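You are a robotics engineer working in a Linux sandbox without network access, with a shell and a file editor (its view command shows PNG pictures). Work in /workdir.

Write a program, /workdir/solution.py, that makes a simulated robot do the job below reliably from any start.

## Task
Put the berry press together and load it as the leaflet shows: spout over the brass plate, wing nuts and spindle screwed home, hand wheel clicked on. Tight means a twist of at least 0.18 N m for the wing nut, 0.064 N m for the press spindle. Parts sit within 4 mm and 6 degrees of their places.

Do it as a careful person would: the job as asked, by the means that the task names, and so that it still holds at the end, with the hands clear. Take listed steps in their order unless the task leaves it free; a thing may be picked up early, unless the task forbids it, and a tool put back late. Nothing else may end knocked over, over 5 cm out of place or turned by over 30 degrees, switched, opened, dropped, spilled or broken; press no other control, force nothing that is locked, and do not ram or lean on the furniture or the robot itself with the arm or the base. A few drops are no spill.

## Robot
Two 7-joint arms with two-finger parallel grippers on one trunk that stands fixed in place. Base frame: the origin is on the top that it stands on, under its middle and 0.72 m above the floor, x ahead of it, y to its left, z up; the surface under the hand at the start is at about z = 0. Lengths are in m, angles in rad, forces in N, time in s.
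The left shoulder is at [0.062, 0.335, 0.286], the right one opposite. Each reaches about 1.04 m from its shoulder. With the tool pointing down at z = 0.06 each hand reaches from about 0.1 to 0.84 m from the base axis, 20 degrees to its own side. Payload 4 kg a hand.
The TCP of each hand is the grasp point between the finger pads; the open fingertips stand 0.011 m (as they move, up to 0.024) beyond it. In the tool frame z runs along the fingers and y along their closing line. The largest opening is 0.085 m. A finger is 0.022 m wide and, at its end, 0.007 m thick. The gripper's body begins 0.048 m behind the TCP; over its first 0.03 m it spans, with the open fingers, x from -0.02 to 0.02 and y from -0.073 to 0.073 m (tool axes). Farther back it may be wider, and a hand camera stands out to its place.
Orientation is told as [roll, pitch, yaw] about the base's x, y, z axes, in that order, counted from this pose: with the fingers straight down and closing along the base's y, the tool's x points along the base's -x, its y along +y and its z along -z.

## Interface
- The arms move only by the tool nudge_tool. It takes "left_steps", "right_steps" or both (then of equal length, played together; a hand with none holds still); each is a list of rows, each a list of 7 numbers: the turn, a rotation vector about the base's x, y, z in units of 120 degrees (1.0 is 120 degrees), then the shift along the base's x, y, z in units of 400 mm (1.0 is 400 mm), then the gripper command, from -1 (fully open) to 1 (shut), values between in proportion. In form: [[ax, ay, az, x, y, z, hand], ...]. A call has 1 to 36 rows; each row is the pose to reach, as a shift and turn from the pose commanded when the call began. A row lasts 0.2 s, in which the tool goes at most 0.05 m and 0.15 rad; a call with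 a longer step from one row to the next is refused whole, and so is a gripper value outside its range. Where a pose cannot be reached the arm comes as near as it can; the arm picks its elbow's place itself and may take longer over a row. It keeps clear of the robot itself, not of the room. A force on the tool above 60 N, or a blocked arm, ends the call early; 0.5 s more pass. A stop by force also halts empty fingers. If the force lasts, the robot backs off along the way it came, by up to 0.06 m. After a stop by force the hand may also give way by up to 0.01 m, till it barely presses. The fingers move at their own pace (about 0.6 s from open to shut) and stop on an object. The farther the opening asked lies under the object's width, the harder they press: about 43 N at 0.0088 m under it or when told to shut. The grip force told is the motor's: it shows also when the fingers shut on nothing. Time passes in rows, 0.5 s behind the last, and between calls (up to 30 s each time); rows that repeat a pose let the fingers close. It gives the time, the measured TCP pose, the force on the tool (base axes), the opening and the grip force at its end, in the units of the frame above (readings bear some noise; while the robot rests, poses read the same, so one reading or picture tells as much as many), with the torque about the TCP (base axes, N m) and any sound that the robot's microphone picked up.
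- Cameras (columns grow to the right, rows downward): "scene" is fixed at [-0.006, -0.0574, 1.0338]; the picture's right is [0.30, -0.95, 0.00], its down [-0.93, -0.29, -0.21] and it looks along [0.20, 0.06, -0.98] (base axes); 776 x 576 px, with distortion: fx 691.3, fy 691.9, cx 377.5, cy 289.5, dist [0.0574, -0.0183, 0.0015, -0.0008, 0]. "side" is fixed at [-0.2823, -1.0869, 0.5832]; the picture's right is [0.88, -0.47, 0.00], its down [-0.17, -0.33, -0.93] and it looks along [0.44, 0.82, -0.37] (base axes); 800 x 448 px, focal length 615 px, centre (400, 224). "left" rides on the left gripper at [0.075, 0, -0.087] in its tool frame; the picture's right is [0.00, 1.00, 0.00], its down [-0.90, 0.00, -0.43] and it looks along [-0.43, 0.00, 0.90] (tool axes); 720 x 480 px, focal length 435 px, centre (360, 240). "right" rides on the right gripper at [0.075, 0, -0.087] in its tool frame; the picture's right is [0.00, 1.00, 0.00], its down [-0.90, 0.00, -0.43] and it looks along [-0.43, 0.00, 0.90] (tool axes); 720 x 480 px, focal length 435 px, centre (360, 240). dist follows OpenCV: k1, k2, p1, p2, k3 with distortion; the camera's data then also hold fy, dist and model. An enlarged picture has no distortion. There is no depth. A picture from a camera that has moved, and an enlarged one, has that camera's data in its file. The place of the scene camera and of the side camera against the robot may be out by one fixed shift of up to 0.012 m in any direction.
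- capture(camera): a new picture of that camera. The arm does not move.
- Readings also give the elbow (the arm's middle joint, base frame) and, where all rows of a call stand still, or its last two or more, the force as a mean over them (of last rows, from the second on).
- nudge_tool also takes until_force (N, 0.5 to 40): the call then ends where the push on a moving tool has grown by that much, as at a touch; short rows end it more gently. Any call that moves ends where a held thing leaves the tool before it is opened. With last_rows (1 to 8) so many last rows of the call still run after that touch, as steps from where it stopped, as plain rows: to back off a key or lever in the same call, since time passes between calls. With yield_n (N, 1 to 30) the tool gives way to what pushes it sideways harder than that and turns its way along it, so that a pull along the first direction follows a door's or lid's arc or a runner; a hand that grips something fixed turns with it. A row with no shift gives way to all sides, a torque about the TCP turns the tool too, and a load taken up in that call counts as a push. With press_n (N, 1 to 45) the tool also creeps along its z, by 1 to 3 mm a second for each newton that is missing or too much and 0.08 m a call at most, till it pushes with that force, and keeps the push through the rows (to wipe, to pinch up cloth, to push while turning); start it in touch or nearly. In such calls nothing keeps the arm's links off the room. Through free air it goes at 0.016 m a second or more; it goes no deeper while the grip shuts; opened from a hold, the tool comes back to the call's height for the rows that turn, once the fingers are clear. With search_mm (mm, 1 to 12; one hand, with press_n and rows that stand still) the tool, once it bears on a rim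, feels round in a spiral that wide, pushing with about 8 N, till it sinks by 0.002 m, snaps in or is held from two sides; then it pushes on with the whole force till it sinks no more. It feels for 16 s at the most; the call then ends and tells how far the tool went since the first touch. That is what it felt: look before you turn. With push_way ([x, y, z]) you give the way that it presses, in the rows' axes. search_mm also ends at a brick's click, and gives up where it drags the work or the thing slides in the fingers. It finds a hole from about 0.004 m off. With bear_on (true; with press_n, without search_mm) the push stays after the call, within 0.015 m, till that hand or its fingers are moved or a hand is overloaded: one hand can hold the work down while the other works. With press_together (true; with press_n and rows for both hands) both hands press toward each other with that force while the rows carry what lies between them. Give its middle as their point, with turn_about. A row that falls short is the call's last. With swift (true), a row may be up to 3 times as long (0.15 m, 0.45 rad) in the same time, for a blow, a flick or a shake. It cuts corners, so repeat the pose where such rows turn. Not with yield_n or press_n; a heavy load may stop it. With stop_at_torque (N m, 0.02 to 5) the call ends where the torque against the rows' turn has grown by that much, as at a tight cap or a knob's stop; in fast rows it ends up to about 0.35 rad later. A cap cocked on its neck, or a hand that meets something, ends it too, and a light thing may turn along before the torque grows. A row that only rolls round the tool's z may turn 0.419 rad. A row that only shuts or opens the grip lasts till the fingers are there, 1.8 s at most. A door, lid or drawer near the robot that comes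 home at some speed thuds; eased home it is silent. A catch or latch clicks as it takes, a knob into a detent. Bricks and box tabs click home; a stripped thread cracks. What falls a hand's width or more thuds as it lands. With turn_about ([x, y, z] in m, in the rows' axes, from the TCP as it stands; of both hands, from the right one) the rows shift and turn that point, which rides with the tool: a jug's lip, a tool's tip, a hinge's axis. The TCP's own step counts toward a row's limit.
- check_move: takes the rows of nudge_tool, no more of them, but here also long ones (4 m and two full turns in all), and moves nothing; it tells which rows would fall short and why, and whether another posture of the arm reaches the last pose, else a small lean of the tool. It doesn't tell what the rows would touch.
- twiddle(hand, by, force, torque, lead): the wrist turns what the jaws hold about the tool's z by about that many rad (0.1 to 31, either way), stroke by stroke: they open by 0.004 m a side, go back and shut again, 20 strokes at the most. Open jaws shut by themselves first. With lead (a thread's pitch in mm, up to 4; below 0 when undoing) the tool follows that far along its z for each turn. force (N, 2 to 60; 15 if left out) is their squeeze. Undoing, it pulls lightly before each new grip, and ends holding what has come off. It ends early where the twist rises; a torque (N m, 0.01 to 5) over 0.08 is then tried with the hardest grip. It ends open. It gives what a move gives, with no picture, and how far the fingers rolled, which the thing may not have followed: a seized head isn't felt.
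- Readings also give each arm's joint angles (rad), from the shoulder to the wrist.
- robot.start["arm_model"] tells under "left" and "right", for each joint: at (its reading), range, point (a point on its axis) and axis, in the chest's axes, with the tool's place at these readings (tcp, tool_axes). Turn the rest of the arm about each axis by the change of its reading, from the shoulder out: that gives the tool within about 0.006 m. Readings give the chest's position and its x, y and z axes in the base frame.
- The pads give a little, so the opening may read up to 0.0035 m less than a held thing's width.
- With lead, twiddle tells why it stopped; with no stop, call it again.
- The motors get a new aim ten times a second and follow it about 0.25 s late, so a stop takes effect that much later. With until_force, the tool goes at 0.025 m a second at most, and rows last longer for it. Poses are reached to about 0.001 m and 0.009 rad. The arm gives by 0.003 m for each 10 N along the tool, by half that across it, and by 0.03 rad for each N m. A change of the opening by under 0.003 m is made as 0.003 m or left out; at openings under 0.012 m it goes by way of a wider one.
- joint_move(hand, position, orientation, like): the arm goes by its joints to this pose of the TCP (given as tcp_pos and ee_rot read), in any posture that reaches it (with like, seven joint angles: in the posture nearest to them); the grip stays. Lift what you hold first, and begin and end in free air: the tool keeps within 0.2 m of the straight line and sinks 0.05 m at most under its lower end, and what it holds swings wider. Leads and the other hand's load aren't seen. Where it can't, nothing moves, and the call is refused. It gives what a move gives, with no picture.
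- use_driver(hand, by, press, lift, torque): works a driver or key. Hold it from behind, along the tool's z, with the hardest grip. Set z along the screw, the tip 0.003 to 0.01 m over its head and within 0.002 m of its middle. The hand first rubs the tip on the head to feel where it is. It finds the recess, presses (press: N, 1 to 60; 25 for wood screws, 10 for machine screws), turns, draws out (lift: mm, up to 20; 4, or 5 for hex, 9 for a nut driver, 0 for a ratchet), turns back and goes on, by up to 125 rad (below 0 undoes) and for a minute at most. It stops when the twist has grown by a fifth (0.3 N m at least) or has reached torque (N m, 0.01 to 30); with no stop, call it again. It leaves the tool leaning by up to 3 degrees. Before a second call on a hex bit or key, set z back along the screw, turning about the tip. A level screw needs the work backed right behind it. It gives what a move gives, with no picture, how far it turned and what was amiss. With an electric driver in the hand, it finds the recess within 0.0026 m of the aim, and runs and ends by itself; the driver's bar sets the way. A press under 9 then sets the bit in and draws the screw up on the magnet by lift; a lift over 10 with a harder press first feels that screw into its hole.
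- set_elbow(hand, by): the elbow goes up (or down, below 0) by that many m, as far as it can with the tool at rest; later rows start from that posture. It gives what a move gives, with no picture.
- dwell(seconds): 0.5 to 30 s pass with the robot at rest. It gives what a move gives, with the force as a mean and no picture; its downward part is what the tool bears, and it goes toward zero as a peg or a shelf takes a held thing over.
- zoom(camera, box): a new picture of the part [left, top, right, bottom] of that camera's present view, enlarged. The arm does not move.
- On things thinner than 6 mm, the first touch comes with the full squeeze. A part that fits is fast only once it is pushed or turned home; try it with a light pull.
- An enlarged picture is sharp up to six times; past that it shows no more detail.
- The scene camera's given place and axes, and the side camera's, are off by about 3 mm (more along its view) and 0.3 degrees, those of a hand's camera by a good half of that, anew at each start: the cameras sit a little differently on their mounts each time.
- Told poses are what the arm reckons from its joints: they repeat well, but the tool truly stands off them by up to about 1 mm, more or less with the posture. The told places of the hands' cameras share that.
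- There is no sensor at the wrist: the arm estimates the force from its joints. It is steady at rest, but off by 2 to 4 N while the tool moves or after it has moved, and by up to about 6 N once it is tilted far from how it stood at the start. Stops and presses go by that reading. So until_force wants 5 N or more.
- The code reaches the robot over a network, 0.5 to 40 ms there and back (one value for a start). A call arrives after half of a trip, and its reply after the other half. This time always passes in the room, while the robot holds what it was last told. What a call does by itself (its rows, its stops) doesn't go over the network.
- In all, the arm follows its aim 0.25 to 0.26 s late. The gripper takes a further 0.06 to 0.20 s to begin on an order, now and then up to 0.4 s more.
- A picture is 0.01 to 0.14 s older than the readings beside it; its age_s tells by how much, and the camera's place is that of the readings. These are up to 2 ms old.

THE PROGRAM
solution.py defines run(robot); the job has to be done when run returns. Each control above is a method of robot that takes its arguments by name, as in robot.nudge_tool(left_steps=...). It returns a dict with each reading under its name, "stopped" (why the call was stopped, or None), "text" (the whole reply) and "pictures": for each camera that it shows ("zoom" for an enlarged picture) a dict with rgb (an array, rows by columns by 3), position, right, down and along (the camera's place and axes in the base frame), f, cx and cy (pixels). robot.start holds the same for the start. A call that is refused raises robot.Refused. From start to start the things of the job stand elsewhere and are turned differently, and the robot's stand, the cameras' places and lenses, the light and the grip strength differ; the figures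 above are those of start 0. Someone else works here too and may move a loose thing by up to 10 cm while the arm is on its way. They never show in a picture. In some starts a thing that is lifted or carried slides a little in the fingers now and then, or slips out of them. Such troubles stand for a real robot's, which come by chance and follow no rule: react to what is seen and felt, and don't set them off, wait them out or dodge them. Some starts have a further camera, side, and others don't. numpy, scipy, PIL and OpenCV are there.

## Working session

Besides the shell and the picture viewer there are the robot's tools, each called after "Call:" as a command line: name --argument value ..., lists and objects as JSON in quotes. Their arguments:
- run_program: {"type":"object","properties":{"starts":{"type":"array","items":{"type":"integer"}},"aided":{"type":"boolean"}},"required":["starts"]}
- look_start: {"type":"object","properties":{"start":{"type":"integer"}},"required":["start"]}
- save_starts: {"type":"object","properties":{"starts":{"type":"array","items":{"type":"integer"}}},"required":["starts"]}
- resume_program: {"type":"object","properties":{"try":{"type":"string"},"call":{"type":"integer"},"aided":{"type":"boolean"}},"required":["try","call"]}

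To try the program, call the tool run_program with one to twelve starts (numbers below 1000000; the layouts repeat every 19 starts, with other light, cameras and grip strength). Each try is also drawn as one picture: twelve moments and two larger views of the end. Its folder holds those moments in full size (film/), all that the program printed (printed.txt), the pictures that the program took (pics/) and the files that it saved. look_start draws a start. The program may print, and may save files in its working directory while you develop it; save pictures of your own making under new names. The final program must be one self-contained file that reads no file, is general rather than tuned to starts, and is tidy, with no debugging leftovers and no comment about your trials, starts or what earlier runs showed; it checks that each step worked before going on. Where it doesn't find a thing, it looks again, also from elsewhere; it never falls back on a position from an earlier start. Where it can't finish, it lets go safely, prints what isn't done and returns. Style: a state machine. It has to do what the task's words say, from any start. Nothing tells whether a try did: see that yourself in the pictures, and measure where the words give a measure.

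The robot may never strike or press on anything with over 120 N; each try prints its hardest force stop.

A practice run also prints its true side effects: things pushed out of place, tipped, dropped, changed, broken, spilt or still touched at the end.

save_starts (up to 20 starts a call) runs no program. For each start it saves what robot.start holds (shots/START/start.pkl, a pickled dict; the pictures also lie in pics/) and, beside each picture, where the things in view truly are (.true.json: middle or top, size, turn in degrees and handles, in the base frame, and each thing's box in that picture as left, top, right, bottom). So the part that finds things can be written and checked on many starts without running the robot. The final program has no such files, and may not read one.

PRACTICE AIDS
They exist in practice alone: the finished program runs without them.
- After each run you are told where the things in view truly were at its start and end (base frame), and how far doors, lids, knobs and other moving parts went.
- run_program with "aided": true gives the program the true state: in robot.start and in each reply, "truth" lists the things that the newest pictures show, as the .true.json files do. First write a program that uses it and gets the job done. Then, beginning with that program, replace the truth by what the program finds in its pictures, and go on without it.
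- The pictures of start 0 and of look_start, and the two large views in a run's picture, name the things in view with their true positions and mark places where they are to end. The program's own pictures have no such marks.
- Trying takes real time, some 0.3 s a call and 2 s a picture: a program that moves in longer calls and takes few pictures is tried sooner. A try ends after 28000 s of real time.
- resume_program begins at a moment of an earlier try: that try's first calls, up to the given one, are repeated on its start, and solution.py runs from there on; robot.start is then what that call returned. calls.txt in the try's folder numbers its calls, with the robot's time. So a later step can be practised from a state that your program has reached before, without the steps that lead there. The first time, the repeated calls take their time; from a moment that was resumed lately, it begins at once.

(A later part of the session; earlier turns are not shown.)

```bash
cd /workdir; sed -n 420,440p src/50_job.py; cat src/30_arm.py
```

```text
        arm = self.arm
        if not any(arm.go(tool, [pose(-0.035 * Z) @ tool]) for tool in itertools.islice(self.scene.restings(arm), 12)):
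            arm.park()
            raise Setback(f"the {arm.name} arm finds no place for the {arm.held.name}")
        arm.line(pose(-0.035 * Z) @ arm.aim, speed=0.015, until_force=6)
        arm.release(min(WIDE_OPEN, arm.gap + SLACK))
        return State.RECOVER

    def finish(self):
        left = [part.name for part in self.parts if not part.fitted]
        print(f"Not done: {', '.join(left)}." if left else "The press is together and loaded.")
        return State.DONE


def run(robot):
    Job(robot).run()
# ----------------------------------------------------------------------------
# The arms
# ----------------------------------------------------------------------------

DOWN = np.diag([-1.0, 1.0, -1.0])
CAMERA_MOUNT = pose((0.075, 0, -0.087), rot(-25.46 * DEG * Y) @ rot(90 * DEG * Z))
CAMERA_F, CAMERA_WIDTH, CAMERA_HEIGHT = 435, 720, 480
WIDE_OPEN = 85               # mm
SLACK, LET_GO = 12, 6        # mm by which the fingers open wider than a part, to take it and to let it go
HOVER = 0.01                 # m by which a part waits above its base for the last look
FIRST_STROKE = 270 * DEG     # how far a thread is started before the first new grip


class Setback(Exception):
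    """A step did not work; the state machine decides how to go on."""


class Lost(Setback):
    """A thing is not where it was thought to be."""


def tool_axes(yaw, lean=0.0, lean_to=None):
    """Fingers down with the camera on the side `yaw`, then the wrist leant toward `lean_to`."""
    lean_to = yaw if lean_to is None else lean_to
    return rot(lean * compass(lean_to + np.pi / 2)) @ rot((yaw + np.pi) * Z) @ DOWN


def between(start, goal, shares, extra_roll=0.0):
    """Poses on the way from start to goal: a straight line, a swing of the fingers and a roll about them."""
    shares = np.asarray(shares, float)[:, None]
    tilt = swing(start[:3, 2], goal[:3, 2])
    roll = rotvec((rot(tilt) @ start[:3, :3]).T @ goal[:3, :3])[2] + extra_roll
    axes = rot(shares * tilt) @ start[:3, :3] @ rot(shares * roll * Z)
    return pose(start[:3, 3] + shares * (goal[:3, 3] - start[:3, 3]), axes)


def stepped(poses, shift=0.04, swivel=0.13):
    """The way through the poses, without the first, cut into steps no longer than given."""
    steps = []
    for a, b in zip(poses[:-1], poses[1:]):
        length = max(np.linalg.norm(b[:3, 3] - a[:3, 3]) / shift, np.linalg.norm(rotvec(inv(a) @ b)) / swivel)
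        if length > 1e-6 or not steps:
            steps.extend(between(a, b, np.linspace(0, 1, int(length) + 2)[1:]))
    return np.array(steps).reshape(-1, 4, 4)


def stroke(by, step=0.3):
    """Turns about the fingers, up to the angle `by`; above zero they screw a thread in."""
    return turn(np.outer(np.linspace(0, by, int(abs(by) / step) + 2)[1:], Z))


class Chain:
    """The joints of one arm, to foresee its postures."""

    def __init__(self, model, chest):
        self.at, self.limits = np.array(model["at"]), np.array(model["range"])
        self.points, self.axes = apply(chest, model["point"]), unit(model["axis"]) @ chest[:3, :3].T
        self.tool = chest @ pose(model["tcp"], rot(rotvec(np.array(model["tool_axes"]).T)))
        self.spins = np.cross(np.eye(3), self.axes[:, None])
        self.shoulder = self.points[1]
        corners = np.vstack([self.points[[1, 3, 5]], self.tool[:3, 3]])
        self.upper, self.fore, self.hand = np.linalg.norm(np.diff(corners, axis=0), axis=1)

    def forward(self, joints):
        change = (joints - self.at)[:, None, None]
        turns = np.eye(3) + np.sin(change) * self.spins + (1 - np.cos(change)) * self.spins @ self.spins
        links = pose(self.points - (turns @ self.points[..., None])[..., 0], turns)
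        links = np.array(list(itertools.accumulate(links, np.matmul)))
        points = (links[:, :3, :3] @ self.points[..., None])[..., 0] + links[:, :3, 3]
        return links[-1] @ self.tool, points, (links[:, :3, :3] @ self.axes[..., None])[..., 0]

    def follow(self, joints, tools):
        """The last joint angles, and elbow and wrist along the way, as the tool runs through the poses.

        None where a joint would come to its end.
        """
        bends = []
        room = np.minimum(0.04, np.minimum(joints - self.limits[:, 0], self.limits[:, 1] - joints) - 0.02)
        for goal in tools:
            for _ in range(8):
                tool, points, axes = self.forward(joints)
                error = np.r_[goal[:3, 3] - tool[:3, 3], np.cross(tool[:3, :3].T, goal[:3, :3].T).sum(0) / 2]
                if np.abs(error).max() < 0.004:
                    break
                jacobian = np.vstack([np.cross(axes, tool[:3, 3] - points).T, axes.T])
                joints = joints + jacobian.T @ np.linalg.solve(jacobian @ jacobian.T + 2e-4 * np.eye(6), error)
            else:
                return None
            if np.any(joints < self.limits[:, 0] + room) or np.any(joints > self.limits[:, 1] - room):
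                return None
            bends.append(points[[3, 5]])
        return joints, np.array(bends)

    def strain(self, tools):
        """How awkward each tool pose is with the elbow up: near 0 for easy, 1 near a joint's end, else infinite."""
        reach = tools[..., :3, 3] - self.hand * tools[..., :3, 2] - self.shoulder
        span, out = np.linalg.norm(reach, axis=-1), unit(reach)
        bend = np.arccos(np.clip((span ** 2 - self.upper ** 2 - self.fore ** 2) / (2 * self.upper * self.fore), -1, 1))
        rise = np.arctan2(self.fore * np.sin(bend), self.upper + self.fore * np.cos(bend))[..., None]
        hinge = unit(np.cross(Z, out))
        forearm = unit(reach - self.upper * (np.cos(rise) * out + np.sin(rise) * np.cross(out, hinge)))
        fingers = tools[..., :3, 2]
        middle = unit(forearm + fingers)
        hinge = hinge - 2 * middle * np.sum(middle * hinge, -1, keepdims=True)
        roll, wrist = angle(hinge, -tools[..., :3, 1]), angle(forearm, fingers)
        room = np.minimum.reduce([2.5 - bend, 0.4 * (bend - 0.4), 2.0 - wrist, 0.4 * (2.9 - roll), out[..., 0] + 0.2])
        return np.where(room > 0, np.exp(-np.maximum(room, 0) / 0.12) + 0.06 * roll, np.inf)


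class Link:
    """The line to the robot, with the newest readings and the sounds that were picked up."""

    def __init__(self, robot):
        self.robot, self.readings, self.heard = robot, robot.start, ""

    def call(self, control, **arguments):
        try:
            reply = getattr(self.robot, control)(**arguments)
        except self.robot.Refused as refusal:
            raise Setback(f"{control} was refused: {refusal}") from refusal
        if "left_tcp_pos" in reply:
            self.readings = reply
        self.heard += str(reply.get("heard") or "")
        return reply


class Arm:
    """One arm with its hand and camera."""

    def __init__(self, link, name, scene):
        start = link.robot.start
        self.link, self.name, self.scene = link, name, scene
        self.side = 1 if name == "left" else -1
        self.chain = Chain(start["arm_model"][name], pose(start["chest position"], np.array(start["chest axes"]).T))
        self.rest = pose((0.43, 0.47 * self.side, 0.38), tool_axes(0.35 * self.side))
        self.mount, self.calibrated = CAMERA_MOUNT, False
        self.aim = self.tool      # the pose that the arm is told to hold
        self.asked_gap = WIDE_OPEN
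        self.held = None          # the part in the fingers
        self.in_hand = None       # its pose in the tool's axes
        self.hold = None          # the grip by which it was taken
        self.depth_error = None   # by how much the one camera misjudges its distance

    # Readings

    def reading(self, what):
        return np.array(self.link.readings[f"{self.name}_{what}"], float)

    @property
    def tool(self):
        return pose(self.reading("tcp_pos"), Rotation.from_euler("xyz", self.reading("ee_rot")).as_matrix() @ DOWN)

    @property
    def gap(self):
        return float(self.reading("finger_gap")) / MM

    def hand_solids(self):
        solids = [(finger_shape(round(self.gap)), self.tool), (PALM, self.tool)]
        return solids + [(self.held.shape, self.tool @ self.in_hand)] if self.held else solids

    def arm_solids(self):
        shoulder, elbow, wrist = self.chain.forward(self.reading("joint angles"))[1][[1, 3, 5]]
        return [(UPPER_ARM, pose(shoulder, rot(swing(Z, elbow - shoulder)))),
                (FOREARM, pose(elbow, rot(swing(Z, wrist - elbow))))]

    # Plain moves

    def _rows(self, tools):
        start, turns = self.aim, [np.zeros(3)]
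        for vector in rotvec(tools[:, :3, :3] @ start[:3, :3].T):
            turns.append(min(vector, vector - 2 * np.pi * unit(vector), key=lambda v: np.linalg.norm(v - turns[-1])))
        turns = np.array(turns[1:]) / (120 * DEG)
        grip = np.full(len(tools), np.clip(1 - 2 * self.asked_gap / WIDE_OPEN, -1, 1))
        return {f"{self.name}_steps": np.column_stack([turns, (tools[:, :3, 3] - start[:3, 3]) / 0.4, grip]).tolist()}

    def run(self, tools, **options):
        """Play the poses as rows. Gives why the arm was stopped, or None."""
        astray = False
        for chunk in np.array_split(np.asarray(tools), (len(tools) + 33) // 34):
            while len(chunk):
                if astray:
                    chunk = np.concatenate([stepped([self.aim, chunk[0]]), chunk[1:]])
                far = np.flatnonzero(np.linalg.norm(rotvec(inv(self.aim) @ chunk), axis=1) > 2.9)
                now, chunk = np.split(chunk, [far[0] if len(far) else len(chunk)])
                stopped = self.link.call("nudge_tool", **self._rows(now), **options)["stopped"]
                astray = stopped or "press_n" in options or np.abs(self.tool - now[-1])[:3, 3].max() > 4 * MM
                self.aim = self.tool if astray else now[-1]
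                if stopped:
                    return stopped
        return None

    def line(self, *goals, speed=0.1, **options):
        """Go straight through the goals, at `speed` m/s."""
        return self.run(stepped([self.aim, *goals], speed * 0.2, min(0.13, 0.03 + speed)), **options)

    def grip(self, gap):
        self.asked_gap = gap
        self.run([self.aim])

    def release(self, gap):
        """Open the fingers; what they held is taken to be where it was let go."""
        if self.held:
            self.held.pose = self.tool @ self.in_hand
        self.held = self.in_hand = None
        self.grip(gap)

    # Planned moves

    def body_points(self, gap=None):
        """Points on the hand, and on what it holds, in the tool's axes."""
        points = [finger_shape(round(max(self.gap, self.asked_gap) if gap is None else min(gap, WIDE_OPEN))).surface, PALM.surface]
        if self.held:
            points.append(apply(self.in_hand, self.held.shape.surface))
        return np.vstack(points)

    def _margin(self, tools, bends):
        """How well hand and forearm keep clear on a way: by 0.02, 0.01 or 0 m. Near its ends less is needed."""
        room = self.scene.room(self, tools, self.body_points()[::3])
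        forearm = bends[:, :1] + np.linspace(0.3, 1, 8)[:, None] * (bends[:, 1:] - bends[:, :1])
        arm_room = clearance(forearm, self.scene.obstacles(self), 0.06)
        gone = np.r_[0, np.cumsum(np.linalg.norm(np.diff(tools[:, :2, 3], axis=0), axis=1))]
        for margin in (0.02, 0.01):
            need = np.minimum(room[0] + 5 * margin * gone, room[-1] + 5 * margin * (gone[-1] - gone)) - 0.004
            if (np.all(room >= np.minimum(need, margin))
                    and arm_room.min() > min(arm_room[0], arm_room[-1], 0.045 + margin) - 0.005):
                return margin
        return 0

    def reaches(self, tools):
        """Whether the robot finds every pose of this way in reach."""
        some = np.unique(np.linspace(0, len(tools) - 1, 36).round().astype(int))
        return "fall short" not in self.link.call("check_move", **self._rows(tools[some]))["text"]

    def route(self, goal, then=()):
        """A clear way to the goal from which the arm can go on straight through `then`, or None."""
        start, joints = self.aim, self.reading("joint angles")
        roll = rotvec((rot(swing(start[:3, 2], goal[:3, 2])) @ start[:3, :3]).T @ goal[:3, :3])[2]
        heights = [0] + [z for z in (0.14, 0.2, 0.26, 0.34, 0.42) if z > min(start[2, 3], goal[2, 3]) + 0.02]
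        onward = stepped([goal, *then])
        tight = []
        for forward in ((0, 0), (0.05, 0), (0, 0.05), (0.06, 0.06), (0.15, 0.15)):
            ways = []
            for extra, height in itertools.product((0, -np.copysign(2 * np.pi, roll)), heights):
                ends = [pose((x, 0, max(0, height - end[2, 3]))) @ end for x, end in zip(forward, (start, goal))]
                count = int(max(abs(roll + extra) / 0.3, np.linalg.norm(goal[:3, 3] - start[:3, 3]) / 0.15)) + 2
                way = stepped([start, *between(*ends, np.linspace(0, 1, count), extra), goal])
                posture = self.chain.follow(joints, way)
                if posture and self.chain.follow(posture[0], onward):
                    ways.append((len(way) + 15 * np.abs(posture[0][[4, 6]]).sum(), way, posture[1]))
            for _, way, bends in sorted(ways, key=lambda entry: entry[0]):
                margin = self._margin(np.concatenate([[start], stepped([start, *way], 0.02)]), bends)
                if margin == 0.02 and self.reaches(np.concatenate([way, onward])):
                    return way
                tight += [way] * (margin == 0.01)
        return next((way for way in tight[:3] if self.reaches(np.concatenate([way, onward]))), None)

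    def travel(self, way):
        stopped = self.run(np.concatenate([way, way[-1:]]))
        if stopped or np.linalg.norm(self.tool[:3, 3] - way[-1][:3, 3]) > 0.008:
            raise Setback(f"the {self.name} arm did not arrive ({stopped})")
        self.aim = between(self.aim, self.tool, [0.25])[0]

    def go(self, goal, then=()):
        """Travel to the goal if there is a way; tells whether there was."""
        way = self.route(goal, then)
        if way is not None:
            self.travel(way)
        return way is not None

    def rise(self, height):
        """Straight up, as far toward `height` as the arm gets."""
        way = stepped([self.aim, pose(Z * max(0, height - self.aim[2, 3])) @ self.aim], 0.03)
        while len(way) and not self.chain.follow(self.reading("joint angles"), way):
            way = way[:-1]
        if len(way):
            self.run(way)

    @property
    def parked(self):
        return np.abs(self.tool - self.rest).max() < 0.02

    def withdraw(self):
        """Let go of whatever the fingers press on, and draw them straight back."""
        if self.reading("gripper_force") > 5:
            self.release(min(WIDE_OPEN, self.gap + SLACK))
        self.line(self.aim @ pose(-0.04 * Z))

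    def park(self):
        """Go to the resting pose, out of the other arm's way, with the elbow up and the wrist unwound."""
        if not self.parked and not self.go(self.rest):
            self.rise(self.rest[2, 3])
        easy = np.array([-0.35, 0.1, 0, 1.55, 0, 1.5, 0])
        if not self.parked or np.abs(self.reading("joint angles") - easy).max() > 0.7:
            self.link.call("joint_move", hand=self.name, position=self.rest[:3, 3].tolist(), like=easy.tolist(),
                           orientation=Rotation.from_matrix(self.rest[:3, :3] @ DOWN).as_euler("xyz").tolist())
            self.aim = self.tool

    # The camera

    def look(self, at=None, radius=None):
        """A view from the hand's camera, enlarged about the point `at` if one is given."""
        camera = self.tool @ self.mount
        if at is None:
            data = self.link.call("capture", camera=self.name)["pictures"][self.name]
        else:
            x, y, depth = apply(inv(camera), at)
            depth = max(depth, 0.03)
            half = np.clip(CAMERA_F * radius / depth, 40, CAMERA_HEIGHT / 2) * np.array([1.5, 1])
            size = np.array([CAMERA_WIDTH, CAMERA_HEIGHT])
            middle = np.clip(size / 2 + CAMERA_F * np.array([x, y]) / depth, half, size - half)
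            box = np.r_[middle - half, middle + half].round().astype(int).tolist()
            data = self.link.call("zoom", camera=self.name, box=box)["pictures"]["zoom"]
        return View(Picture(data), camera, self.hand_solids()[:1] + self.scene.other(self).hand_solids()[:2])

    def calibrate(self):
        """Find how the camera sits on the hand from where it sees the finger pads."""
        views = [self.look(apply(self.tool, (0, side * 0.046, -0.008)), 0.022) for side in (-1, 1)]
        views = [View(view.picture, CAMERA_MOUNT) for view in views]
        pads = pad_shape(self.gap)
        starts = pose(list(itertools.product((-3 * MM, 0, 3 * MM), repeat=3)))
        found, scores = fit(pads, starts, views, (3, 2, 1.5, 1, 1, 0.5, 0.5, 0.3), 200, SHIFT_ONLY)
        found, scores = fit(pads, found[:1], views, (0.5, 0.5, 0.3, 0.3) + (0.15,) * 8)
        good = scores[0] > 0.6 and np.linalg.norm(rotvec(found[0])) < 1.5 * DEG
        if good:
            self.mount = inv(found[0]) @ CAMERA_MOUNT
        return good

    def inspect(self, at, *frames, variant=0):
        """Look at a point from two places side by side. For each (point, radius) in `frames`, gives both views."""
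        far = max(0.2, 3 * min(radius for _, radius in frames))
        back = pose(-CAMERA_MOUNT[:3, 3] - far * rot(-15 * DEG * Y) @ Z)
        tools = pose(at, [tool_axes(yaw * DEG, lean * DEG) for lean in (0, 15, 30) for yaw in ALL_ROUND]) @ back
        pairs = np.stack([tools @ pose(side * 0.33 * far * Y) for side in (-1, 1)], 1)
        costs = (self.chain.strain(pairs).sum(1) + angle(tools[:, :3, 2], -Z)
                 + 0.1 * np.linalg.norm(rotvec(inv(self.tool) @ tools), axis=1)
                 + bool(variant) * np.random.default_rng(variant).uniform(0, 2, len(tools)))
        for pair in pairs[np.argsort(costs)[:min(30, np.isfinite(costs).sum())]]:
            first, second = sorted(pair, key=lambda tool: np.linalg.norm(tool[:3, 3] - self.tool[:3, 3]))
            if (self.scene.room(self, between(first, second, np.linspace(0, 1, 5)), self.body_points()).min() > 0.015
                    and self.go(first, [second])):
                views = [self.look(*frame) for frame in frames]
                self.travel(stepped([first, second]))
                return [[view, self.look(*frame)] for view, frame in zip(views, frames)]
        raise Setback(f"the {self.name} hand finds no place to look from")

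    # Holding

    def take(self, part, grip):
        """From just before the part: look once more, close in and grasp."""
        view = self.look(part.centre, part.shape.radius + 0.01).behind(self.scene.solids([part]))
        camera = view.camera
        seen, share = refine(part, (inv(camera) @ part.pose)[None], [view.within(camera)], 2, SIDEWAYS)
        if share < 0.25:
            raise Lost(f"the {part.name} is no longer where it was seen")
        if np.linalg.norm((camera @ seen - part.pose)[:3, 3]) > 2.5 * MM:
            raise Setback(f"the {part.name} has shifted")
        part.pose = (camera @ seen + part.pose) / 2
        goal = part.pose @ grip.tool
        if self.line(goal @ pose(apply(inv(goal), self.aim[:3, 3]) * Z), goal, speed=0.02, until_force=8):
            raise Setback(f"the fingers met something on the way to the {part.name}")
        self.grip(max(0, grip.width - part.squeeze))
        if not self.feels(grip):
            self.grip(min(WIDE_OPEN, max(grip.width, self.gap) + SLACK))
            raise Setback(f"the fingers did not close on the {part.name}")
        self.held, self.hold, self.in_hand = part, grip, inv(grip.tool)
        seen, centre = self._see_held(), apply(inv(self.tool), part.centre)
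        sight = unit(centre - self.mount[:3, 3])
        self.depth_error = sight * np.clip((apply(seen, part.shape.centre) - centre) @ sight, -3 * MM, 3 * MM)

    def feels(self, grip=None):
        """Whether the fingers have stopped on something, and on something as wide as the grip if one is given."""
        return self.gap > self.asked_gap + 0.6 and (grip is None or abs(self.gap - grip.width + 1) < 4.5)

    def _see_held(self):
        """The pose of the held part in the tool's axes, as the hand's camera sees it.

        One picture does not tell the distance of a part without sharp edges, nor the tilt of a rounded one.
        """
        part = self.held
        centre = apply(self.in_hand, part.shape.centre)
        sight = turn(swing(Z, (centre - self.mount[:3, 3]) * (X + Z)))
        views = [self.look(apply(self.tool, centre), part.shape.radius + 0.008).within(self.tool @ sight)]
        start, shifts = inv(sight) @ self.in_hand, (1, 1, not part.by_hue)
        seen, share = refine(part, start[None], views, 3, (0, 0, 0, *shifts))
        if not part.shape.rounded:
            turns = (bool(part.period), 1, bool(part.period))
            tipped, tipped_share = refine(part, np.array([start, seen]), views, 3, (*turns, *shifts))
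            if tipped_share > share + 0.4 * np.linalg.norm(rotvec(inv(seen) @ tipped)):
                seen = tipped
        return sight @ seen

    def check_hold(self):
        """Feel and see how the part sits in the fingers; gives how far it has slid, in m."""
        part, before = self.held, self.in_hand
        if not self.feels(self.hold):
            raise Setback(f"the {part.name} no longer sits in the fingers")
        self.in_hand = pose(-self.depth_error) @ self._see_held()
        return np.linalg.norm(apply(self.in_hand - before, part.shape.corners), axis=1).max()
```

```bash
cd /workdir; cat src/40_scene.py src/20_view.py
```

```text
# ----------------------------------------------------------------------------
# Planning where the hands go
# ----------------------------------------------------------------------------

def clearance(points, solids, far=0.03):
    """For each set of points, how far it stays from the solids, up to `far`."""
    room = np.full(len(points), far)
    low, high = points.min(1) - far, points.max(1) + far
    for shape, at in solids:
        corners = apply(at, shape.corners)
        sets = np.flatnonzero(np.all((low < corners.max(0)) & (high > corners.min(0)), axis=1))
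        local = apply(inv(at), points[sets])
        near = np.all((local > shape.corners.min(0) - far) & (local < shape.corners.max(0) + far), axis=2)
        if near.any():
            np.minimum.at(room, sets[np.nonzero(near)[0]], shape.distance(local[near]))
    return room


@functools.lru_cache(None)
def hand_points(width, slack):
    """Points on the fingertips, and on the rest of the hand, as it opens from `width` by `slack` mm."""
    fingers = np.vstack([finger_shape(round(min(gap, WIDE_OPEN))).surface for gap in (width, width + slack)])
    tips = fingers[:, 2] > (finger_reach(width) - 22) * MM
    return fingers[tips], np.vstack([fingers[~tips][::5], PALM.surface])


def tightness(tips, rest):
    """A cost for the room left at the fingertips and at the rest of the hand; infinite where they touch."""
    return np.where((tips > 0) & (rest > 2 * MM), np.exp(-np.abs(tips) / 0.002) + 2 * np.exp(-np.abs(rest) / 0.007), np.inf)


def standoff(part, grip):
    """The shift along the fingers that takes them from the grip to just before the part."""
    nearest = apply(inv(grip.tool), part.shape.corners)[:, 2].min()
    return pose(-np.clip(finger_reach(grip.width) * MM - nearest + 0.015, 0.03, 0.05) * Z)


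class Scene:
    """Everything that a hand has to keep clear of."""

    DETOUR = 4        # the cost of a grip that only serves to put a part down somewhere else

    def __init__(self, link, things):
        self.things = things
        self.arms = [Arm(link, name, self) for name in HANDS]
        self.trunk = [(MAST, pose())] + [(COLUMN, pose(arm.chain.shoulder * [1, 1, 0])) for arm in self.arms]

    def other(self, arm):
        return self.arms[arm is self.arms[0]]

    def solids(self, without=()):
        """The things that lie where they were last seen, as shapes with poses."""
        without = [*without, *(arm.held for arm in self.arms)]
        return [(t.shape, t.pose) for t in self.things if t.pose is not None and t not in without]

    def obstacles(self, arm, without=()):
        """The things and the robot's trunk; also the other arm, if `arm` is given."""
        solids = self.solids(without) + self.trunk
        return solids + self.other(arm).hand_solids() + self.other(arm).arm_solids() if arm else solids

    def room(self, arm, tools, points, without=(), far=0.03):
        """For each tool pose, how far the points (in the tool's axes) stay from all obstacles, up to `far`."""
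        world = apply(tools, points)
        return np.minimum(clearance(world, self.obstacles(arm, without), far), world[..., 2].min(1))

    def crowding(self, tools, width, slack, part):
        tips, rest = hand_points(width, slack)
        return tightness(self.room(None, tools, tips, [part], 0.01), self.room(None, tools, rest, [part]))

    def placings(self, arm, part, in_hand, width):
        """The tool poses at which the part would be let go in its place, with their costs, the best first."""
        turns = turn(np.outer(np.arange(0, 360, 15 if part.thread else part.period or 15) * DEG, Z))
        tools = pose(part.fall * Z) @ part.seat @ turns @ inv(in_hand)
        lifted = pose((part.entry - part.fall + HOVER) * Z) @ tools
        costs = arm.chain.strain(tools) + arm.chain.strain(lifted)
        if part.thread:
            costs += 2 * arm.chain.strain(tools[:, None] @ stroke(FIRST_STROKE)).max(1)
        able = np.isfinite(costs)
        if able.any():
            costs[able] += np.maximum(*(self.crowding(at[able], width, LET_GO, part) for at in (tools, lifted)))
        return [(costs[i], tools[i]) for i in np.argsort(costs) if np.isfinite(costs[i])]

    def takeovers(self, part, holder, width):
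        """The grips by which a second hand could take the part from a hand at `holder` in the part's axes."""
        solids = [(finger_shape(round(min(gap, WIDE_OPEN))), holder) for gap in (width, width + SLACK)] + [(PALM, holder)]
        options = []
        for grip in part.grips:
            if grip.final and grip.tool[2, 2] < -0.999:
                tools = np.array([grip.tool, grip.tool @ pose(-0.015 * Z), grip.tool @ pose(-0.04 * Z)])
                rooms = (clearance(apply(tools, points), solids) for points in hand_points(grip.width, SLACK))
                options.append((grip.cost + tightness(*rooms).max(), grip))
        return sorted((option for option in options if np.isfinite(option[0])), key=lambda option: option[0])

    def pickups(self, part):
        """Yield arm, grip and opening for each way to pick the part up and carry on with it, the best first."""
        tools = part.pose @ np.array([grip.tool for grip in part.grips])
        queue, onward = [], {}
        for side, arm in enumerate(self.arms):
            costs = ([grip.cost for grip in part.grips] + 0.5 * angle(tools[:, :3, 2], -Z) ** 2
                     + np.maximum(arm.chain.strain(tools), arm.chain.strain(pose(0.05 * Z) @ tools))
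                     + 2.5 * max(0, -arm.side * part.centre[1]))
            queue += [(cost, side, i, 0) for i, cost in enumerate(costs) if np.isfinite(cost) and tools[i, 2, 2] < -0.4]
        heapq.heapify(queue)
        while queue:
            cost, side, i, gap = heapq.heappop(queue)
            arm, grip = self.arms[side], part.grips[i]
            if gap:
                yield arm, grip, gap
                continue
            if part.shape.distance(apply(grip.tool, np.vstack(hand_points(grip.width + 3, 0)))).min() < 0:
                continue
            way = tools[i] @ pose(np.outer((0, -0.015, -0.04), Z))
            crowding, slack = min((self.crowding(way, grip.width, slack, part).max() + 0.1 * (SLACK - slack), slack)
                                  for slack in (SLACK, LET_GO))
            if np.isfinite(crowding):
                in_hand = inv(grip.tool)
                key = side, (in_hand[:3, 0 if part.period else 2:].round(4) + 0.0).tobytes()
                if key not in onward:
                    onward[key] = (self.placings(arm, part, in_hand, grip.width) if grip.final
                                   else self.takeovers(part, grip.tool, grip.width))
                cost += crowding + (onward[key][0][0] if onward[key] else self.DETOUR)
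                heapq.heappush(queue, (cost, side, i, min(WIDE_OPEN, grip.width + slack)))

    def meetings(self, giver):
        """Yield the giving hand's pose and the taking hand's grip for each way to hand a part over, the best first."""
        part, taker, holder = giver.held, self.other(giver), inv(giver.in_hand)
        spots = np.array(list(itertools.product((0.3, 0.37, 0.44), np.arange(-0.3, 0.31, 0.075), (0.07, 0.12, 0.2))))
        turns = [rot(yaw * DEG * Z) @ rot(roll * DEG * X) @ rot(pitch * DEG * Y)
                 for yaw in range(-60, 61, 20) for roll in (-20, 0, 20) for pitch in (-25, 0, 25)]
        frames = pose(spots[:, None], turns).reshape(-1, 4, 4)
        over_press = np.linalg.norm(frames[:, :2, 3] - part.foot.pose[:2, 3], axis=1) < 0.15
        options = []
        for cost, grip in self.takeovers(part, holder, giver.hold.width):
            up, toward_giver = -unit(holder[:3, 2] + grip.tool[:3, 2]), unit(grip.tool[:3, 2] - holder[:3, 2])
            leftward = giver.side * toward_giver
            poses = frames @ inv(pose(part.shape.centre, np.column_stack([np.cross(leftward, up), leftward, up])))
            costs = (cost + giver.chain.strain(poses @ holder) + taker.chain.strain(poses @ grip.tool)
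                     + taker.chain.strain(poses @ grip.tool @ pose(-0.1 * Z)) + 6 * frames[:, 2, 3] + over_press
                     + 0.5 * np.linalg.norm(rotvec(frames), axis=1)
                     + np.linalg.norm(frames[:, :3, 3] - giver.tool[:3, 3], axis=1))
            options += [(costs[i], poses[i], grip) for i in np.flatnonzero(np.isfinite(costs))]
        for _, at, grip in sorted(options, key=lambda option: option[0])[:4000]:
            way = at @ grip.tool @ pose([(0, 0, 0), (0, -0.05, -0.08), (0, 0.05, -0.08)])
            if (self.room(None, way, taker.body_points(grip.width + SLACK)[::5]).min() > 0.02
                    and self.room(None, (at @ holder)[None], giver.body_points()[::5]).min() > 0.02):
                yield at @ holder, grip

    def restings(self, arm):
        """Yield tool poses at which the held part hangs just above a free spot of the table, the best first."""
        part, points = arm.held, arm.body_points()[::5]
        lean = swing(-arm.tool[:3, 2], (arm.tool @ arm.in_hand)[:3, 2])
        up = rot(unit(lean) * np.interp(np.linalg.norm(lean) / DEG, (0, 45, 80, 85), (0, 45, 45, 0)) * DEG) @ -arm.tool[:3, 2]
        axes = rot(np.outer(np.arange(0, 360, 45) * DEG, Z)) @ rot(swing(up, Z)) @ arm.tool[:3, :3]
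        spots = np.array(list(itertools.product(np.arange(0.2, 0.5, 0.04), np.arange(-0.4, 0.41, 0.04), [0])))
        tools = pose(spots[:, None] + part.foot.pose[1, 3] * Y, axes).reshape(-1, 4, 4)
        tools[:, 2, 3] = 0.03 - apply(tools[0], points)[:, 2].min()
        costs = (arm.chain.strain(tools) + 2 * np.linalg.norm(tools[:, :3, 3] - arm.tool[:3, 3], axis=1)
                 + (np.linalg.norm(tools[:, :2, 3] - part.foot.pose[:2, 3], axis=1) < 0.19))
        for tool in tools[np.argsort(costs)[:np.isfinite(costs).sum()]]:
            if self.room(arm, pose(0.02 * compass(np.arange(4) * 90 * DEG)) @ tool, points).min() > 0.017:
                yield tool

    def shoves(self, part):
        """Yield the arm and two tool poses for each way to push the part into the open with shut fingers."""
        others, (tips, rest) = self.obstacles(None, [part]), hand_points(0, 0)
        body, ways = apply(part.pose, part.shape.surface), compass(np.array(ALL_ROUND) * DEG)
        low, high = body[:, 2].min(), body[:, 2].max()
        options = []
        for way, length in itertools.product(ways, (0.025, 0.05)):
            room = clearance(body + np.outer(np.linspace(0, length, 9), way)[:, None], others)
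            if room.min() < min(room[0], 0) - MM:
                continue
            end = part.centre + length * way
            openness = clearance((end + (part.shape.radius + 0.01) * ways)[:, None], others, 0.015).mean() / 0.005
            outside = np.maximum(np.abs(end - (0.37, part.foot.centre[1], 0)) - (0.17, 0.4, 1), 0).sum() / 0.03
            for share, quarter, lean, arm in itertools.product((0.12, 0.3, 0.5, 0.75), range(4), (0, 0.45), self.arms):
                tool = pose((*part.centre[:2], low + share * (high - low)),
                            tool_axes(heading(way) + quarter * np.pi / 2, lean)) @ pose(-finger_reach(0) * MM * Z)
                options.append((arm.chain.strain(tool) + share + lean + outside - openness, arm, tool, way, length))
        for cost, arm, tool, way, length in sorted(options, key=lambda option: option[0]):
            if np.isinf(cost):
                return
            backs = pose(np.outer(np.arange(part.shape.radius + 0.035, 0, -0.002), -way)) @ tool
            touches = clearance(apply(backs, np.vstack([tips, rest])), [(part.shape, part.pose)], 0.005) < 0.001
            first = backs[max(0, np.argmax(touches) - 2)]
            sweep = pose(np.outer(np.linspace(0, length + 0.005, 6), way)) @ first
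            if touches.any() and self.room(None, sweep, tips, [part]).min() > 0.8 * MM \
                    and self.room(None, sweep, rest, [part]).min() > 3 * MM:
                yield arm, first, sweep[-1]


# ----------------------------------------------------------------------------
# Pictures, and fitting the models to them
# ----------------------------------------------------------------------------

class Picture:
    """One picture with its sharp edges, sorted by their direction for quick look-up."""

    BINS = 12

    def __init__(self, data):
        self.f, self.cx, self.cy = data["f"], data["cx"] - 0.5, data["cy"] - 0.5
        self.rgb = np.ascontiguousarray(data["rgb"], np.uint8)
        self.height, self.width = self.rgb.shape[:2]
        self._find_edges()
        self._nearest = None

    def shrunk(self, by, hue_only=False):
        """A smaller copy, in which threads and knurls melt into plain outlines."""
        rows, cols = self.height // by, self.width // by
        rgb = cv2.resize(self.rgb[:rows * by, :cols * by], (cols, rows), interpolation=cv2.INTER_AREA)
        if hue_only:
            soft = cv2.GaussianBlur(rgb.astype(np.float32), (0, 0), 0.7) + 8
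            rgb = np.minimum(128 * soft / soft.mean(2, keepdims=True), 255)
        return Picture({"rgb": rgb, "f": self.f / by, "cx": (self.cx + 0.5) / by, "cy": (self.cy + 0.5) / by})

    def _find_edges(self):
        image = np.sqrt(self.rgb.astype(np.float32) + 30) * 22

        def gradient(sigma):
            soft = cv2.GaussianBlur(image, (0, 0), sigma)
            return cv2.Sobel(soft, -1, 1, 0, scale=1 / 8), cv2.Sobel(soft, -1, 0, 1, scale=1 / 8)

        def total(channels):
            return channels[..., 0] + channels[..., 1] + channels[..., 2]

        (gx, gy), (wide_x, wide_y) = gradient(0.9), gradient(3.0)
        xx, xy, yy = total(gx * gx), total(gx * gy), total(gy * gy)
        strength = np.sqrt((xx + yy) / 2 + np.hypot((xx - yy) / 2, xy))
        sine, cosine, energy = (cv2.GaussianBlur(v, (0, 0), 1.3) for v in (2 * xy, xx - yy, xx + yy))
        across = 0.5 * np.arctan2(sine, cosine)
        nx, ny = np.cos(across), np.sin(across)
        sharp = np.sqrt(total(((gx - wide_x) * nx[..., None] + (gy - wide_y) * ny[..., None]) ** 2))
        v, u = np.indices(strength.shape, dtype=np.float32)
        ahead = cv2.remap(strength, u + nx, v + ny, cv2.INTER_LINEAR)
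        behind = cv2.remap(strength, u - nx, v - ny, cv2.INTER_LINEAR)
        grain = max(0.3, np.percentile(sharp[::3, ::3], 40))
        keep = (strength >= ahead) & (strength > behind) & (sharp > 2 * grain) & (sharp > 0.3 * strength)
        keep &= (strength > 2.2 * grain) & (np.hypot(sine, cosine) > 0.55 * energy)
        keep &= strength > 0.2 * cv2.dilate(strength, np.ones((9, 9), np.uint8))
        keep[:3] = keep[-3:] = keep[:, :3] = keep[:, -3:] = False
        count, chain = cv2.connectedComponents(keep.astype(np.uint8))
        keep &= (np.bincount(chain[keep], sharp[keep] / grain - 2, count) > 14)[chain]
        shift = 0.5 * (ahead - behind)[keep] / (2 * strength - ahead - behind)[keep]
        self.normals = np.column_stack([nx[keep], ny[keep]])
        self.edges = np.column_stack([u[keep], v[keep]]) + shift[:, None] * self.normals
        self.normals = np.vstack([[1, 0], self.normals]).astype(np.float32)[:65535]
        self.edges = np.vstack([[-9999, -9999], self.edges]).astype(np.float32)[:65535]

    def nearest(self, u, v, across):
        """For each place, the index of the nearest edge point whose normal is about `across`."""
        if self._nearest is None:
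            self._nearest = np.zeros((self.BINS, self.height, self.width), np.uint16)
            cols, rows = np.round(self.edges).astype(int).T
            for k in range(self.BINS):
                alike = np.abs(self.normals[1:] @ compass(k * np.pi / self.BINS)[:2]) > np.cos(17 * DEG)
                index = np.flatnonzero(alike) + 1
                if len(index):
                    empty = np.ones((self.height, self.width), np.uint8)
                    empty[rows[index], cols[index]] = 0
                    _, label = cv2.distanceTransformWithLabels(empty, cv2.DIST_L2, 5, labelType=cv2.DIST_LABEL_PIXEL)
                    table = np.zeros(label.max() + 1, np.uint16)
                    table[label[rows[index], cols[index]]] = index
                    self._nearest[k] = table[label]
        return self._nearest[np.round(across * self.BINS / np.pi).astype(int) % self.BINS,
                             np.clip(v + 0.5, 0, self.height - 1).astype(int),
                             np.clip(u + 0.5, 0, self.width - 1).astype(int)]


class View:
    """A picture, its camera's pose in some frame, and what blocks its sight there."""

    def __init__(self, picture, camera, blockers=()):
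        self.picture, self.camera, self.blockers = picture, camera, list(blockers)
        self.eye = camera[:3, 3]

    def within(self, frame):
        """The same view, told in the axes of `frame`."""
        back = inv(frame)
        return View(self.picture, back @ self.camera, [(shape, back @ at) for shape, at in self.blockers])

    def behind(self, solids):
        """The same view, with more solids that block its sight."""
        return View(self.picture, self.camera, self.blockers + list(solids))

    def coarser(self, at, grain, hue_only=False):
        """The same view with pixels of about `grain` mm at the point `at`."""
        by = int(np.clip(round(grain * MM * self.picture.f / np.linalg.norm(at - self.eye)), 1, 6))
        return View(self.picture.shrunk(by, hue_only), self.camera, self.blockers) if by > 1 or hue_only else self

    def project(self, points):
        p, local = self.picture, (points - self.eye) @ self.camera[:3, :3]
        depth = np.maximum(local[..., 2], 0.005)
        return p.cx + p.f * local[..., 0] / depth, p.cy + p.f * local[..., 1] / depth, depth

    def shows(self, u, v, border=3):
        return (u > border) & (v > border) & (u < self.picture.width - border) & (v < self.picture.height - border)

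    def rays(self, u, v):
        p = self.picture
        return np.stack([(u - p.cx) / p.f, (v - p.cy) / p.f, np.ones_like(u)], -1) @ self.camera[:3, :3].T

    def covered(self, solids):
        """The pixels that show the solids, or nearly."""
        rows, cols = self.picture.height, self.picture.width
        v, u = np.mgrid[1:rows:3, 1:cols:3].astype(float)
        mask = np.zeros(u.shape, np.uint8)
        for shape, at in solids:
            us, vs, _ = self.project(apply(at, shape.corners))
            box = (u > us.min()) & (u < us.max()) & (v > vs.min()) & (v < vs.max())
            beyond = apply(inv(at), self.eye + 2 * self.rays(u[box], v[box]))
            mask[box] |= shape.hides(beyond[None], apply(inv(at), self.eye)[None])[0]
        return cv2.resize(cv2.dilate(mask, None), (cols, rows), interpolation=cv2.INTER_NEAREST) > 0

    def sight(self, shape, poses, pick):
        """The picked edge points of the shape at each pose, in its own axes, and which are in sight."""
        eyes = apply(inv(poses), self.eye)
        points = shape.edges(eyes, pick)
        clear = ~shape.hides(points, eyes, shape.rounded)
        toward = apply(poses, shape.centre) - self.eye
        for blocker, at in self.blockers:
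            aside = apply(at, blocker.centre) - self.eye
            if angle(toward, aside).min() < 1.3 * (shape.radius / np.linalg.norm(toward[0])
                                                   + blocker.radius / np.linalg.norm(aside)):
                clear &= ~blocker.hides(apply(inv(at) @ poses, points), apply(inv(at), self.eye)[None])
        return points, clear

    def match(self, points, tangents):
        """Pair model points with picture edges: the edges' planes of sight, the distances, a pixel's size."""
        p = self.picture
        u, v, depth = self.project(points)
        t = tangents @ self.camera[:3, :3]
        du, dv = t[..., 0] - t[..., 2] * (u - p.cx) / p.f, t[..., 1] - t[..., 2] * (v - p.cy) / p.f
        index = p.nearest(u, v, np.arctan2(du, -dv))
        (eu, ev), (nu, nv) = p.edges.T[:, index], p.normals.T[:, index]
        planes = np.stack([nu, nv, -(nu * (eu - p.cx) + nv * (ev - p.cy)) / p.f], -1) @ self.camera[:3, :3].T
        across, along = (u - eu) * nu + (v - ev) * nv, (v - ev) * nu - (u - eu) * nv
        pixel = depth / p.f
        return planes, np.hypot(across, np.maximum(np.abs(along) - 1, 0)) * pixel, pixel, self.shows(u, v)


def fit(shape, poses, views, widths, samples=10 ** 6, free=ANY_WAY):
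    """Pull each pose onto the edges in the views, with ever narrower `widths` (mm) of attraction.

    `free` tells which turns and shifts about x, y and z are allowed. Gives the poses, the best
    first, and for each the share of its visible edges that the pictures bear out.
    """
    pick = np.unique(np.linspace(0, len(shape.points) - 1, min(samples, len(shape.points))).astype(int))
    poses, free = poses.copy(), np.asarray(free, float)
    for step, width in enumerate([*widths, widths[-1]]):
        if step % 4 == 0 or step == len(widths):
            sights = [view.sight(shape, poses, pick) for view in views]
        centre = apply(poses, shape.centre)
        tangents = shape.tangents[pick] @ np.swapaxes(poses[:, :3, :3], 1, 2)
        normal, pull = np.zeros((len(poses), 6, 6)), np.zeros((len(poses), 6, 1))
        found, expected = np.zeros((2, len(poses)))
        for view, (local, clear) in zip(views, sights):
            points = apply(poses, local)
            planes, apart, pixel, shown = view.match(points, tangents)
            weight = (clear & shown) / (1 + (apart / np.maximum(width * MM, 1.5 * pixel)) ** 2) ** 2
            rows = np.concatenate([np.cross(points - centre[:, None], planes) / shape.radius, planes], -1) * free
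            weighted = np.swapaxes(rows * weight[..., None], 1, 2)
            normal += weighted @ rows
            pull -= weighted @ np.sum(planes * (points - view.eye), -1, keepdims=True)
            found += weight.sum(1)
            expected += (clear & shown).sum(1)
        if step == len(widths):
            shares = found / np.maximum(expected, 0.15 * len(pick))
            order = np.argsort(-shares * found ** 0.5)
            return poses[order], shares[order]
        change = np.linalg.solve(normal + np.eye(6) * (0.002 * width * found + 1e-3)[:, None, None], pull)[..., 0]
        poses[:, :3, :3] = rot(change[:, :3] / shape.radius) @ poses[:, :3, :3]
        poses[:, :3, 3] = centre + change[:, 3:] - poses[:, :3, :3] @ shape.centre


def refine(thing, starts, views, reach=6, free=ANY_WAY, spin=False):
    """The pose that suits the views best, and its share.

    It is sought within about `reach` mm of the starts, and with `spin` at every turn about the thing's own axis.
    """
    shape, random = thing.shape, np.random.default_rng(0)
    at = apply(starts[0], shape.centre)
    coarse = [view.coarser(at, thing.grain, hue_only) for view in views for hue_only in {False, thing.by_hue}]
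    poses, _ = fit(shape, starts, coarse, np.geomspace(reach, 1, 8), 90, free)
    if spin:
        spun = poses[0] @ turn(np.outer(np.arange(0, thing.period, 6) * DEG, Z))
        poses, _ = fit(shape, np.concatenate([poses[:6], spun]), coarse, (3, 2, 1.5, 1), 240, free)
    for spread in (1, 0.6, 0.3):
        best = np.repeat(poses[:6], 10, 0)
        jolt = random.normal(0, min(reach, 3) * spread * MM, (len(best), 6)) * free
        jolt[::10] = 0
        shaken = pose(best[:, :3, 3] + jolt[:, 3:], rot(jolt[:, :3] / shape.radius) @ best[:, :3, :3])
        poses, _ = fit(shape, shaken, coarse, np.geomspace(4 * spread, 0.6, 8), 180, free)
    poses, shares = fit(shape, poses[:4], coarse if thing.by_hue else views, (0.6, 0.5, 0.4, 0.4, 0.4), free=free)
    return poses[0], shares[0]
```

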